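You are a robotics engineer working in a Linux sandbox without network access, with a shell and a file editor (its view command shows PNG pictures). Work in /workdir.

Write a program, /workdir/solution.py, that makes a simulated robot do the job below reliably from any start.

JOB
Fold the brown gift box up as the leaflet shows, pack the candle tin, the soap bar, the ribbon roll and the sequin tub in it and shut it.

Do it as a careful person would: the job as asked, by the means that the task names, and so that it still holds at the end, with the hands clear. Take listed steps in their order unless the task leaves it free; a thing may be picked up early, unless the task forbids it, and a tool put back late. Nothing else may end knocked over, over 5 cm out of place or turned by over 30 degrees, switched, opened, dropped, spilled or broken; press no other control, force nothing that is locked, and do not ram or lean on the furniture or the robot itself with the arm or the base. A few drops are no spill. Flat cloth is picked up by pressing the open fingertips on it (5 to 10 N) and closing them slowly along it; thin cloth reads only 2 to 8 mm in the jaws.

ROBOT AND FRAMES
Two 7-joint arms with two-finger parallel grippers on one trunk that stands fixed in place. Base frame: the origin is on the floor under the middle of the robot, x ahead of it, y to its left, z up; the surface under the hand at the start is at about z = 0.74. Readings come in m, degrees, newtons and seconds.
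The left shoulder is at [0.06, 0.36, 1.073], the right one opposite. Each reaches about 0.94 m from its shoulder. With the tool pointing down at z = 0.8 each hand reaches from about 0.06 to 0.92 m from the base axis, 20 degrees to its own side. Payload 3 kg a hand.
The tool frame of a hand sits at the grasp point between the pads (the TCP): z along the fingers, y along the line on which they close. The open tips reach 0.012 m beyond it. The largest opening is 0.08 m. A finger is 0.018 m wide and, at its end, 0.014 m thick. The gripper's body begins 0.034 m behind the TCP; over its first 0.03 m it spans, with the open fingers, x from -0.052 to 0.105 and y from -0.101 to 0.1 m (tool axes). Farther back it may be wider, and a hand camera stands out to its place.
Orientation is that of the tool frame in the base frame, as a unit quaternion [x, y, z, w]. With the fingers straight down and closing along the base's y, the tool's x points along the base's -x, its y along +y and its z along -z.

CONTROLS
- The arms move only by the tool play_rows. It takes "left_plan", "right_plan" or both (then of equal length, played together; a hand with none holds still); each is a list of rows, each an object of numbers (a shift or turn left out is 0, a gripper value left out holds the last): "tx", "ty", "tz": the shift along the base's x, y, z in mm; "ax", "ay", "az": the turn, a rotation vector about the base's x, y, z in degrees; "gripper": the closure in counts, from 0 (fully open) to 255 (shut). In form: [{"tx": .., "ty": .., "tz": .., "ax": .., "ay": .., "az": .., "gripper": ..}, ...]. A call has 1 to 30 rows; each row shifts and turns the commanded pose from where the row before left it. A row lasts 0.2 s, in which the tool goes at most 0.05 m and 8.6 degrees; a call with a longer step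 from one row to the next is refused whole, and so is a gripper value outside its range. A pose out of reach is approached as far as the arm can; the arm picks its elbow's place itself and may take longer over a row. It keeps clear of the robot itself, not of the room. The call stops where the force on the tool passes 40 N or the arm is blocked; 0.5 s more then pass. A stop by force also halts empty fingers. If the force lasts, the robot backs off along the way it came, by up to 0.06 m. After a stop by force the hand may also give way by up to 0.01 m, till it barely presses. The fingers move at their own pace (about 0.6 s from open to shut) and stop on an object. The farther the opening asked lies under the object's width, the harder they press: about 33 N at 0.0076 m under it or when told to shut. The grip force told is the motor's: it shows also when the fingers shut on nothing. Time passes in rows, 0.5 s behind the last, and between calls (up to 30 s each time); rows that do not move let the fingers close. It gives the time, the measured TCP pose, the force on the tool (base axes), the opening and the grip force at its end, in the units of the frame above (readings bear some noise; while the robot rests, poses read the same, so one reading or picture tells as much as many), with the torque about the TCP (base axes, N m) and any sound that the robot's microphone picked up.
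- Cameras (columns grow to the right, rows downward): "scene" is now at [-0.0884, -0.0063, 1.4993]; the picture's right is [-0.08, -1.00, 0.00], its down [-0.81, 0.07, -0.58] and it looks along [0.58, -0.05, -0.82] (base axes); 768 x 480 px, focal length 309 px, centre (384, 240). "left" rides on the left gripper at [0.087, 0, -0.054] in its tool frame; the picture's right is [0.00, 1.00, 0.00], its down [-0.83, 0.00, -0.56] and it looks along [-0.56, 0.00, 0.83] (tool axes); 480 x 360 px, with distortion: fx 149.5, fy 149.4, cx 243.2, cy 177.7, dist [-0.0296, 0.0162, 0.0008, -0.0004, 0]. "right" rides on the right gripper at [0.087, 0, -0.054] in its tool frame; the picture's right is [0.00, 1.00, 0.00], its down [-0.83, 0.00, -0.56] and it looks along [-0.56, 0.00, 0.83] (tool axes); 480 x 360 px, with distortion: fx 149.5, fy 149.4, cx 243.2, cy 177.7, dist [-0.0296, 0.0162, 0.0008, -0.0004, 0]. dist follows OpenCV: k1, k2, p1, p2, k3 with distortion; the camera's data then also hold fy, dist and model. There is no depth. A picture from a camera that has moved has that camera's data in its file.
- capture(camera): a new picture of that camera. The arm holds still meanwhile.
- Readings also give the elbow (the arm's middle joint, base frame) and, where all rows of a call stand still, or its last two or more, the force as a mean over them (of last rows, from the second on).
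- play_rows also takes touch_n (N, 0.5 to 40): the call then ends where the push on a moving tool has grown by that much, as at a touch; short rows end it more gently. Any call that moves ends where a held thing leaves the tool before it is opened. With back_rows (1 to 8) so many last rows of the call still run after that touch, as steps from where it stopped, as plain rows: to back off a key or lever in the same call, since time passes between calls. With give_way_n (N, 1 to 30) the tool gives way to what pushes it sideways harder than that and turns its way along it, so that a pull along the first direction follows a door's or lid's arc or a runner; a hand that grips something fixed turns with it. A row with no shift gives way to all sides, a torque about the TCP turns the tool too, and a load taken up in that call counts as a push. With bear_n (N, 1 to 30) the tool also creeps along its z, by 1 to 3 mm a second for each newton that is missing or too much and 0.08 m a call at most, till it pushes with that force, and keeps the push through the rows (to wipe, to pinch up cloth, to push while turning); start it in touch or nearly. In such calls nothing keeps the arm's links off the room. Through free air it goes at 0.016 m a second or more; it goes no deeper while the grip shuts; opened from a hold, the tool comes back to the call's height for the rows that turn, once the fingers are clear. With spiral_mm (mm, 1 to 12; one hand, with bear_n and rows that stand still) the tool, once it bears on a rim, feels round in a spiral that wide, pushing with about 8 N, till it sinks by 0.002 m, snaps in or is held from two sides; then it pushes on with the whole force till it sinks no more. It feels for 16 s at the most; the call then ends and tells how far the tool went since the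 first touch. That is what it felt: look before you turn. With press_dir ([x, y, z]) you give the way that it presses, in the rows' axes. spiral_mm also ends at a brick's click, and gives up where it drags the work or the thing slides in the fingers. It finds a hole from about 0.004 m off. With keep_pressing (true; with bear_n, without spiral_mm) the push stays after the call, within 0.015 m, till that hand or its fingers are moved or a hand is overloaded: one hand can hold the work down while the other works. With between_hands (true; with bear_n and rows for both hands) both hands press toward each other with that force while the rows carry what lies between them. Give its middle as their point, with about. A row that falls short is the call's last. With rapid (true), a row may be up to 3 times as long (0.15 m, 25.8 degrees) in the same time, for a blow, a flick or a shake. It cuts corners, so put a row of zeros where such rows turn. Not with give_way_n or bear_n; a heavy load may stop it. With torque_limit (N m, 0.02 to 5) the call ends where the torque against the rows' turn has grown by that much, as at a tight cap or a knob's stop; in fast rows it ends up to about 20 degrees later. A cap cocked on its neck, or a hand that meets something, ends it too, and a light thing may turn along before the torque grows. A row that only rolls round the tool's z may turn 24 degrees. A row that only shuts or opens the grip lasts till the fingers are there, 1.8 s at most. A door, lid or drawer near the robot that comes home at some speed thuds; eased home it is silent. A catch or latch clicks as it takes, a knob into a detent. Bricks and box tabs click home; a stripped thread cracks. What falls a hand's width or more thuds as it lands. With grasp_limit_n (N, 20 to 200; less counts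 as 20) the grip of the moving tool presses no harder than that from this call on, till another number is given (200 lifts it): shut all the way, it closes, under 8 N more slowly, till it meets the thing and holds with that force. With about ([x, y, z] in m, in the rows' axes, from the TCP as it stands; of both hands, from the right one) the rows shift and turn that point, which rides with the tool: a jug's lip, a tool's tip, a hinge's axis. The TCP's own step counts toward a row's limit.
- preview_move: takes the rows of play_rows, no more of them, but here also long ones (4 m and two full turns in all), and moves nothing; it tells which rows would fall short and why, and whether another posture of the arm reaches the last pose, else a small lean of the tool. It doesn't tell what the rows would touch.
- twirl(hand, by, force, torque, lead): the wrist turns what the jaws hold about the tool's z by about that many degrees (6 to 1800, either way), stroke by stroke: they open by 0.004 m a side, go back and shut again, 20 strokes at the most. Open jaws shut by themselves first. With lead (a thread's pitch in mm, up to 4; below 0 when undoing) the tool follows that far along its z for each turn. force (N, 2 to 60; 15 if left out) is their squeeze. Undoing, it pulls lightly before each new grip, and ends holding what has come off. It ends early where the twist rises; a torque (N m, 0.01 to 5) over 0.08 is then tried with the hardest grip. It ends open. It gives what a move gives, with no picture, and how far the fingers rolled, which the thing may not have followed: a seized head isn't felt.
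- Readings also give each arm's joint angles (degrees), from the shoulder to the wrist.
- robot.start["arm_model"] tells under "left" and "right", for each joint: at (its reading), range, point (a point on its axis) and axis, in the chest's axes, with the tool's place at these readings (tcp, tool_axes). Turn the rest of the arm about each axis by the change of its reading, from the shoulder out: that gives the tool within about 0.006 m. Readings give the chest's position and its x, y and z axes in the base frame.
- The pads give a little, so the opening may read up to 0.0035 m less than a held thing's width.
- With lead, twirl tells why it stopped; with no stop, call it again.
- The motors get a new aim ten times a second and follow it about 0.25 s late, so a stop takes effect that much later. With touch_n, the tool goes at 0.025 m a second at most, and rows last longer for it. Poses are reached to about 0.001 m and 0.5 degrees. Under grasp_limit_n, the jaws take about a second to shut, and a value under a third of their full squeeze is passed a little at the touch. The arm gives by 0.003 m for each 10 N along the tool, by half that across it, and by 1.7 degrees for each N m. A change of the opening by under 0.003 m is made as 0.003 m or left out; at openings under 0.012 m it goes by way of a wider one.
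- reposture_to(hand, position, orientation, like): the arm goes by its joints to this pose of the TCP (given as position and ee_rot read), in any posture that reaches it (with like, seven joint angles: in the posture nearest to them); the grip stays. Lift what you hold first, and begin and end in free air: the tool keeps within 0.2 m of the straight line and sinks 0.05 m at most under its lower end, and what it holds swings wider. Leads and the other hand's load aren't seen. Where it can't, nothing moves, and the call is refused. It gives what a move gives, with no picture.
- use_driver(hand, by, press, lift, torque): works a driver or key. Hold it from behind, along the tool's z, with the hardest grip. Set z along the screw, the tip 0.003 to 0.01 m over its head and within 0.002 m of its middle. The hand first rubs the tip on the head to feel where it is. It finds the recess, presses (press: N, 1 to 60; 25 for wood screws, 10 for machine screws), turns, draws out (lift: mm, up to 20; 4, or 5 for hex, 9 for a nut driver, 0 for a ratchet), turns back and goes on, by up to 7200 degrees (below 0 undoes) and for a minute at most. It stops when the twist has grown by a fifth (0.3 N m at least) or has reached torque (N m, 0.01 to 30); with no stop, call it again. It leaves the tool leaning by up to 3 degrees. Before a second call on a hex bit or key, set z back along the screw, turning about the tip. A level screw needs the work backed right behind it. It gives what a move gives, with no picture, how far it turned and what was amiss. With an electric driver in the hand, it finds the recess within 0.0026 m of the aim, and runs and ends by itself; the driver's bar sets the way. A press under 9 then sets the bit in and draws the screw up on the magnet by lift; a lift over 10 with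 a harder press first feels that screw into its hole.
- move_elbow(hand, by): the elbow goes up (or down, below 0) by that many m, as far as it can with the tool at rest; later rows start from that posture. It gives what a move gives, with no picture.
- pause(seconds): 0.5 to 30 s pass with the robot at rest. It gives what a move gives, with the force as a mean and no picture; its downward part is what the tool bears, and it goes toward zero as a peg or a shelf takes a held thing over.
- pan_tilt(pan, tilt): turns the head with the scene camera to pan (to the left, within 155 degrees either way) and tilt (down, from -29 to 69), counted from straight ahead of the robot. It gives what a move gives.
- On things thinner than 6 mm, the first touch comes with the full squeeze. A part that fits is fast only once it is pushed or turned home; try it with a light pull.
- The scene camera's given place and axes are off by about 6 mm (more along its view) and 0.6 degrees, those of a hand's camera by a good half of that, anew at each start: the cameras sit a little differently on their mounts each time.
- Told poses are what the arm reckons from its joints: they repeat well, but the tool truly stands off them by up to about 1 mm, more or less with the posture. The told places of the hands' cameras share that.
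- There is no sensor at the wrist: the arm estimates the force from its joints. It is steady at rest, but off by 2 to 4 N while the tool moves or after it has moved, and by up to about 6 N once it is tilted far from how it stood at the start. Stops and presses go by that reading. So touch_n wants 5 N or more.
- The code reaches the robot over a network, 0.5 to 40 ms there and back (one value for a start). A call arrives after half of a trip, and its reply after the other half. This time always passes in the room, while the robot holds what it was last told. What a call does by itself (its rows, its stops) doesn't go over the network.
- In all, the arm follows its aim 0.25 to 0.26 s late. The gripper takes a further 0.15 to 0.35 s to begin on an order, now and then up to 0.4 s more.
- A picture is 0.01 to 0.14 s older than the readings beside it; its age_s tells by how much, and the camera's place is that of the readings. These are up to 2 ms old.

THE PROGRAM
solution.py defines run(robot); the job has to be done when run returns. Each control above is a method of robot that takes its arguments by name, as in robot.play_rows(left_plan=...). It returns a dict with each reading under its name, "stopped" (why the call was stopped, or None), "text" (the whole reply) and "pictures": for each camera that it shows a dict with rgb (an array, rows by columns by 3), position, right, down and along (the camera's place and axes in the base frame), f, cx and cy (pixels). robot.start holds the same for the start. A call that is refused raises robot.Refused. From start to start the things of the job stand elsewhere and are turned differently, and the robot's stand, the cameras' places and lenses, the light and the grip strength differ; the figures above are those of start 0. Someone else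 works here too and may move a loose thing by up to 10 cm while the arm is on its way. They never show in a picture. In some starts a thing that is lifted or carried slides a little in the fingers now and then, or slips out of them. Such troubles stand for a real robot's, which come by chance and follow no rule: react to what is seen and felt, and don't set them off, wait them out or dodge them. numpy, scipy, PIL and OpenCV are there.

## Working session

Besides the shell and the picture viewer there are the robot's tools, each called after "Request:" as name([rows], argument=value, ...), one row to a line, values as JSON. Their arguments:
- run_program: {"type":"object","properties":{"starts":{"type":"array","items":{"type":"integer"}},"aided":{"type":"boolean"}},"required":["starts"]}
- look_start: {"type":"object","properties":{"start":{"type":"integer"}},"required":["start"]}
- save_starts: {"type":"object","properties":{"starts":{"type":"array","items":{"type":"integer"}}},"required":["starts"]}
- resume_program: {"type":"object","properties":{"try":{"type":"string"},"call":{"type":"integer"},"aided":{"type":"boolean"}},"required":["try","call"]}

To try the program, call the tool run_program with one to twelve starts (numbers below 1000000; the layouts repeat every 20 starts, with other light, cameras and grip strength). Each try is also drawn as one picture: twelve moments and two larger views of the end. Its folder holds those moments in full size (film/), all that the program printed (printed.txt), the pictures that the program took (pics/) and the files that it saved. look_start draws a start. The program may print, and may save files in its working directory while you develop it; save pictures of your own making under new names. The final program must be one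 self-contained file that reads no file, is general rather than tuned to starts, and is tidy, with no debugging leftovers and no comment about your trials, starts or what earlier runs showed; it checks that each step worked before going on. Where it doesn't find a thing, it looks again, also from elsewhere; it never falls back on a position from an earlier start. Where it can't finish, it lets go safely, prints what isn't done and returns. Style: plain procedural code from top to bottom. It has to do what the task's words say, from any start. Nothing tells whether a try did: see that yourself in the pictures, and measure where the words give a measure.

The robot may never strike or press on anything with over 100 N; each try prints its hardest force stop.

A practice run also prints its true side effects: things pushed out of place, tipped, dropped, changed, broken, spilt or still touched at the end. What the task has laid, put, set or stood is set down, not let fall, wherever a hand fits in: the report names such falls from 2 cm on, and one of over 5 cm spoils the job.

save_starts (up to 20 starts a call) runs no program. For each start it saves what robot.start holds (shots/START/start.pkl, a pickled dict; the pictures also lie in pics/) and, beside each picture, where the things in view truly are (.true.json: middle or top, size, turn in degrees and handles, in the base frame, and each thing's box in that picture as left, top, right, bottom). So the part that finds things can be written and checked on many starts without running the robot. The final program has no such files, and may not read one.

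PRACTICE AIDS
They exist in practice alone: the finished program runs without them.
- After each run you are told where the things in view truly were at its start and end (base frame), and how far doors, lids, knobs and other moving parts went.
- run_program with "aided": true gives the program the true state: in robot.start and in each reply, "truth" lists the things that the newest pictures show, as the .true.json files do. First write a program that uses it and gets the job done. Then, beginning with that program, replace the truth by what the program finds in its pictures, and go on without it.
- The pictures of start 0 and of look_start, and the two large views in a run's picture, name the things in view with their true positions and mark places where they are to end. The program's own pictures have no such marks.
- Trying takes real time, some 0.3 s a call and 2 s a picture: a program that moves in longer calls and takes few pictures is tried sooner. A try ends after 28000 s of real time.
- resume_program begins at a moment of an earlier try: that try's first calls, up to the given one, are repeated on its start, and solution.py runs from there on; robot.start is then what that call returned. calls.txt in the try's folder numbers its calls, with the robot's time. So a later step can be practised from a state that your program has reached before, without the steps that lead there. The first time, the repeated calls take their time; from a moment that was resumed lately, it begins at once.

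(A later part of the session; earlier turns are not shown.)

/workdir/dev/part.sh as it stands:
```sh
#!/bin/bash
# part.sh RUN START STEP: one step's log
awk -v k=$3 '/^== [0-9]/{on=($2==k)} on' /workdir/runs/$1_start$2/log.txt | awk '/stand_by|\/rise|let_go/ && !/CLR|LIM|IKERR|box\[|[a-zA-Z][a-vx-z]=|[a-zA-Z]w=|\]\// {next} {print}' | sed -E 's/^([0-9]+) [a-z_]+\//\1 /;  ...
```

Request:
run_program(starts=[147,149,140,127], aided=true)

```text
start 147: the program ran to its end; ended at 1079 s after 601 calls; force stops 0; side effects: none; picture: runs/101_start147/film.png
truly, at the start (base frame, m): brown gift box middle [0.684, -0.043, 0.741], turned -17.0 degrees; candle tin middle [0.677, -0.326, 0.753], turned 0.0 degrees; brown gift box inside top [0.685, -0.041, 0.743], turned -17.0 degrees; soap bar middle [0.706, -0.418, 0.752], turned -162.0 degrees; ribbon roll middle [0.677, 0.436, 0.75], turned 160.0 degrees; sequin tub middle [0.639, 0.35, 0.752], turned 156.0 degrees; brown gift box left lid wing middle [0.647, 0.215, 0.741], turned to 0.0 degrees (shut 90.0, open 0.0); brown gift box inner wall middle [0.631, -0.212, 0.741], turned to -0.0 degrees (shut 90.0, open 0.0); brown gift box lid middle [0.754, 0.178, 0.741], turned to 0.0 degrees (shut 90.0, open 0.0); brown gift box lid flap middle [0.787, 0.281, 0.741], turned to 0.0 degrees (shut 90.0, open 0.0); brown gift box left back ear middle [0.602, 0.106, 0.741], turned to 0.0 degrees (shut 90.0, open 0.0); brown gift box wall top middle [0.64, -0.184, 0.741], turned to -0.0 degrees (shut 90.0, open 0.0); brown gift box left front ear middle [0.532, -0.118, 0.741], turned to -0.0 degrees (shut 90.0, open 0.0); brown gift box front wall middle [0.649, -0.155, 0.741], turned to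 -0.0 degrees (shut 90.0, open 0.0); brown gift box back wall middle [0.72, 0.07, 0.741], turned to -0.0 degrees (shut 90.0, open 0.0); brown gift box right lid wing middle [0.863, 0.147, 0.741], turned to 0.0 degrees (shut 90.0, open 0.0)
truly, at the end (base frame, m): brown gift box wall top middle [0.635, -0.154, 0.795], turned to 88.5 degrees (shut 90.0, open 0.0); brown gift box front wall middle [0.635, -0.157, 0.768], turned to 89.5 degrees (shut 90.0, open 0.0); brown gift box inner wall middle [0.635, -0.15, 0.769], turned to 90.7 degrees (shut 90.0, open 0.0); brown gift box lid middle [0.635, -0.058, 0.792], turned to 93.8 degrees (shut 90.0, open 0.0); brown gift box right side middle [0.731, -0.065, 0.768], turned to 90.7 degrees (shut 90.0, open 0.0); brown gift box left side middle [0.539, -0.066, 0.768], turned to 89.9 degrees (shut 90.0, open 0.0); brown gift box back wall middle [0.635, 0.027, 0.768], turned to 87.7 degrees (shut 90.0, open 0.0); gift box leaflet middle [1.02, 0.026, 0.873], turned -93.0 degrees
truly, parts that move: brown gift box left lid wing turns from 90 (shut) to 0 (open) degrees: 0 at the start, 0 to 158.1 on the way, 90.3 at the end; brown gift box inner wall turns from 90 (shut) to 0 (open) degrees: -0 at the start, -0 to 109.7 on the way, 90.7 at the end; brown gift box lid turns from 90 (shut) to 0 (open) degrees: 0 at the start, -1.4 to 93.8 on the way, 93.8 at the end; brown gift box lid flap turns from 90 (shut) to 0 (open) degrees: 0 at the start, 0 to 133.3 on the way, 86 at the end; brown gift box left back ear turns from 90 (shut) to 0 (open) degrees: 0 at the start, -68.8 to 157.5 on the way, 89.5 at the end; brown gift box wall top turns from 90 (shut) to 0 (open) degrees: -0 at the start, -0 to 97.4 on the way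, 88.5 at the end; brown gift box left front ear turns from 90 (shut) to 0 (open) degrees: -0 at the start, -68.9 to 157.5 on the way, 89.6 at the end; brown gift box front wall turns from 90 (shut) to 0 (open) degrees: -0 at the start, -0 to 90 on the way, 89.5 at the end
The box is folded, packed and shut.

start 149: the program ran to its end; ended at 1091 s after 599 calls; force stops 2, the hardest at 46 N; side effects: none; picture: runs/101_start149/film.png
truly, at the start (base frame, m): brown gift box middle [0.554, -0.064, 0.741], turned 167.0 degrees; candle tin middle [0.618, -0.514, 0.753], turned -13.0 degrees; brown gift box inside top [0.554, -0.065, 0.743], turned 167.0 degrees; soap bar middle [0.401, -0.49, 0.752], turned 167.0 degrees; ribbon roll middle [0.372, 0.218, 0.75], turned 139.0 degrees; sequin tub middle [0.422, 0.382, 0.752], turned -159.0 degrees; brown gift box right front ear middle [0.46, 0.078, 0.741], turned to -0.0 degrees (shut 90.0, open 0.0); brown gift box front wall middle [0.58, 0.052, 0.741], turned to -0.0 degrees (shut 90.0, open 0.0); brown gift box wall top middle [0.587, 0.081, 0.741], turned to -0.0 degrees (shut 90.0, open 0.0); brown gift box right side middle [0.434, -0.037, 0.741], turned to 0.0 degrees (shut 90.0, open 0.0); brown gift box inner wall middle [0.593, 0.11, 0.741], turned to -0.0 degrees (shut 90.0, open 0.0); brown gift box left front ear middle [0.7, 0.024, 0.741], turned to -0.0 degrees (shut 90.0, open 0.0); brown gift box right back ear middle [0.409, -0.152, 0.741], turned to 0.0 degrees (shut 90.0, open 0.0); brown gift box lid middle [0.504, -0.289, 0.741], turned to 0.0 degrees (shut 90.0, open 0.0); brown gift box back wall middle [0.529, -0.179, 0.741], turned to -0.0 degrees (shut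 90.0, open 0.0); brown gift box left side middle [0.675, -0.09, 0.741], turned to 0.0 degrees (shut 90.0, open 0.0)
truly, at the end (base frame, m): brown gift box wall top middle [0.402, 0.098, 0.795], turned to 88.0 degrees (shut 90.0, open 0.0); brown gift box front wall middle [0.402, 0.102, 0.768], turned to 89.5 degrees (shut 90.0, open 0.0); brown gift box inner wall middle [0.402, 0.094, 0.769], turned to 91.2 degrees (shut 90.0, open 0.0); brown gift box lid flap middle [0.402, 0.09, 0.771], turned to 87.0 degrees (shut 90.0, open 0.0); brown gift box lid middle [0.402, 0.003, 0.794], turned to 92.8 degrees (shut 90.0, open 0.0); brown gift box left side middle [0.498, 0.01, 0.768], turned to 90.0 degrees (shut 90.0, open 0.0); brown gift box right lid wing middle [0.31, 0.006, 0.773], turned to 89.9 degrees (shut 90.0, open 0.0); brown gift box right side middle [0.305, 0.01, 0.768], turned to 90.1 degrees (shut 90.0, open 0.0); brown gift box back wall middle [0.402, -0.083, 0.768], turned to 87.6 degrees (shut 90.0, open 0.0)
truly, parts that move: brown gift box right front ear turns from 90 (shut) to 0 (open) degrees: -0 at the start, -71 to 157.3 on the way, 89.6 at the end; brown gift box front wall turns from 90 (shut) to 0 (open) degrees: -0 at the start, -0 to 89.9 on the way, 89.5 at the end; brown gift box wall top turns from 90 (shut) to 0 (open) degrees: -0 at the start, -0 to 97.3 on the way, 88 at the end; brown gift box right side turns from 90 (shut) to 0 (open) degrees: 0 at the start, 0 to 158.6 on the way, 90.1 at the end; brown gift box inner wall turns from 90 (shut) to 0 (open) degrees: -0 at the start, -0 to 109.2 on the way, 91.2 at the end; brown gift box left front ear turns from 90 (shut) to 0 (open) degrees: -0 at the start, -68.4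 to 155.8 on the way, 89.6 at the end; brown gift box right back ear turns from 90 (shut) to 0 (open) degrees: 0 at the start, -71 to 158.3 on the way, 89.5 at the end; brown gift box lid turns from 90 (shut) to 0 (open) degrees: 0 at the start, -1.3 to 92.8 on the way, 92.8 at the end
The box is folded, packed and shut.

start 140: the program ran to its end; ended at 996 s after 534 calls; force stops 0; side effects: none; picture: runs/101_start140/film.png
truly, at the start (base frame, m): brown gift box middle [0.424, -0.176, 0.741], turned 0.0 degrees; candle tin middle [0.391, -0.443, 0.753], turned -52.0 degrees; brown gift box inside top [0.424, -0.175, 0.743], turned 0.0 degrees; soap bar middle [0.513, -0.528, 0.752], turned -93.0 degrees; ribbon roll middle [0.441, 0.303, 0.75], turned -176.0 degrees; sequin tub middle [0.361, 0.258, 0.752], turned 78.0 degrees; brown gift box right lid wing middle [0.538, 0.058, 0.741], turned to 0.0 degrees (shut 90.0, open 0.0); brown gift box right back ear middle [0.548, -0.059, 0.741], turned to 0.0 degrees (shut 90.0, open 0.0); brown gift box lid middle [0.425, 0.055, 0.741], turned to 0.0 degrees (shut 90.0, open 0.0); gift box leaflet middle [0.727, -0.123, 0.873], turned -94.0 degrees; brown gift box back wall middle [0.425, -0.058, 0.741], turned to -0.0 degrees (shut 90.0, open 0.0); brown gift box inner wall middle [0.423, -0.354, 0.741], turned to -0.0 degrees (shut 90.0, open 0.0); brown gift box lid flap middle [0.426, 0.164, 0.741], turned to 0.0 degrees (shut 90.0, open 0.0); brown gift box wall top middle [0.423, -0.324, 0.741], turned to -0.0 degrees (shut 90.0, open 0.0); brown gift box front wall middle [0.423, -0.294, 0.741], turned to -0.0 degrees (shut 90.0, open 0.0); brown gift box right side middle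 [0.547, -0.177, 0.741], turned to 0.0 degrees (shut 90.0, open 0.0)
truly, at the end (base frame, m): brown gift box wall top middle [0.355, -0.1, 0.795], turned to 86.3 degrees (shut 90.0, open 0.0); brown gift box front wall middle [0.355, -0.104, 0.768], turned to 89.5 degrees (shut 90.0, open 0.0); brown gift box inner wall middle [0.354, -0.096, 0.769], turned to 92.9 degrees (shut 90.0, open 0.0); brown gift box lid flap middle [0.354, -0.092, 0.77], turned to 86.7 degrees (shut 90.0, open 0.0); brown gift box lid middle [0.352, -0.005, 0.793], turned to 93.1 degrees (shut 90.0, open 0.0); brown gift box right side middle [0.449, -0.009, 0.768], turned to 90.0 degrees (shut 90.0, open 0.0); brown gift box left lid wing middle [0.261, -0.01, 0.772], turned to 90.5 degrees (shut 90.0, open 0.0); brown gift box left side middle [0.256, -0.014, 0.768], turned to 90.4 degrees (shut 90.0, open 0.0); brown gift box back wall middle [0.35, 0.081, 0.768], turned to 87.7 degrees (shut 90.0, open 0.0); gift box leaflet middle [0.727, -0.123, 0.873], turned -94.0 degrees
truly, parts that move: brown gift box right lid wing turns from 90 (shut) to 0 (open) degrees: 0 at the start, 0 to 159.1 on the way, 89 at the end; brown gift box right back ear turns from 90 (shut) to 0 (open) degrees: 0 at the start, -69.1 to 158.6 on the way, 89.5 at the end; brown gift box lid turns from 90 (shut) to 0 (open) degrees: 0 at the start, -1.3 to 93.1 on the way, 93.1 at the end; brown gift box back wall turns from 90 (shut) to 0 (open) degrees: -0 at the start, -0.7 to 90.5 on the way, 87.7 at the end; brown gift box inner wall turns from 90 (shut) to 0 (open) degrees: -0 at the start, -0 to 109.9 on the way, 92.9 at the end; brown gift box lid flap turns from 90 (shut) to 0 (open) degrees: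 0 at the start, 0 to 134.3 on the way, 86.7 at the end; brown gift box wall top turns from 90 (shut) to 0 (open) degrees: -0 at the start, -0 to 97.1 on the way, 86.3 at the end; brown gift box front wall turns from 90 (shut) to 0 (open) degrees: -0 at the start, -0 to 90.5 on the way, 89.5 at the end
The box is folded, packed and shut.

start 127: the program ran to its end; ended at 1012 s after 569 calls; force stops 1, the hardest at 40 N; side effects: none; picture: runs/101_start127/film.png
truly, at the start (base frame, m): brown gift box middle [0.684, -0.043, 0.741], turned -17.0 degrees; candle tin middle [0.677, -0.326, 0.753], turned 0.0 degrees; brown gift box inside top [0.685, -0.041, 0.743], turned -17.0 degrees; soap bar middle [0.706, -0.418, 0.752], turned -162.0 degrees; ribbon roll middle [0.677, 0.436, 0.75], turned 160.0 degrees; sequin tub middle [0.639, 0.35, 0.752], turned 156.0 degrees; brown gift box left back ear middle [0.602, 0.106, 0.741], turned to 0.0 degrees (shut 90.0, open 0.0); brown gift box left lid wing middle [0.647, 0.215, 0.741], turned to 0.0 degrees (shut 90.0, open 0.0); brown gift box left side middle [0.567, -0.006, 0.741], turned to 0.0 degrees (shut 90.0, open 0.0); brown gift box left front ear middle [0.532, -0.118, 0.741], turned to -0.0 degrees (shut 90.0, open 0.0); brown gift box inner wall middle [0.631, -0.212, 0.741], turned to -0.0 degrees (shut 90.0, open 0.0); brown gift box wall top middle [0.64, -0.184, 0.741], turned to -0.0 degrees (shut 90.0, open 0.0); brown gift box front wall middle [0.649, -0.155, 0.741], turned to -0.0 degrees (shut 90.0, open 0.0); brown gift box back wall middle [0.72, 0.07, 0.741], turned to -0.0 degrees (shut 90.0, open 0.0); brown gift box lid middle [0.754, 0.178, 0.741],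 turned to 0.0 degrees (shut 90.0, open 0.0); brown gift box lid flap middle [0.787, 0.281, 0.741], turned to 0.0 degrees (shut 90.0, open 0.0)
truly, at the end (base frame, m): brown gift box wall top middle [0.629, -0.152, 0.795], turned to 83.9 degrees (shut 90.0, open 0.0); brown gift box front wall middle [0.629, -0.155, 0.768], turned to 89.5 degrees (shut 90.0, open 0.0); brown gift box inner wall middle [0.629, -0.148, 0.769], turned to 95.3 degrees (shut 90.0, open 0.0); brown gift box lid flap middle [0.629, -0.144, 0.771], turned to 87.1 degrees (shut 90.0, open 0.0); brown gift box lid middle [0.63, -0.056, 0.794], turned to 92.7 degrees (shut 90.0, open 0.0); brown gift box right side middle [0.726, -0.064, 0.768], turned to 89.7 degrees (shut 90.0, open 0.0); brown gift box left lid wing middle [0.537, -0.059, 0.773], turned to 89.4 degrees (shut 90.0, open 0.0); brown gift box left side middle [0.533, -0.063, 0.768], turned to 89.5 degrees (shut 90.0, open 0.0); brown gift box back wall middle [0.63, 0.029, 0.768], turned to 87.6 degrees (shut 90.0, open 0.0); gift box leaflet middle [1.02, 0.026, 0.873], turned -93.0 degrees
truly, parts that move: brown gift box left back ear turns from 90 (shut) to 0 (open) degrees: 0 at the start, -69.8 to 158.3 on the way, 89.5 at the end; brown gift box left lid wing turns from 90 (shut) to 0 (open) degrees: 0 at the start, -0.3 to 158.4 on the way, 89.4 at the end; brown gift box left side turns from 90 (shut) to 0 (open) degrees: 0 at the start, -0.9 to 158.3 on the way, 89.5 at the end; brown gift box left front ear turns from 90 (shut) to 0 (open) degrees: -0 at the start, -69.8 to 156.8 on the way, 89.6 at the end; brown gift box inner wall turns from 90 (shut) to 0 (open) degrees: -0 at the start, -0 to 109 on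 the way, 95.3 at the end; brown gift box wall top turns from 90 (shut) to 0 (open) degrees: -0 at the start, -0 to 97.3 on the way, 83.9 at the end; brown gift box front wall turns from 90 (shut) to 0 (open) degrees: -0 at the start, -0 to 90.2 on the way, 89.5 at the end; brown gift box back wall turns from 90 (shut) to 0 (open) degrees: -0 at the start, -0.3 to 90.5 on the way, 87.6 at the end
The box is folded, packed and shut.
```

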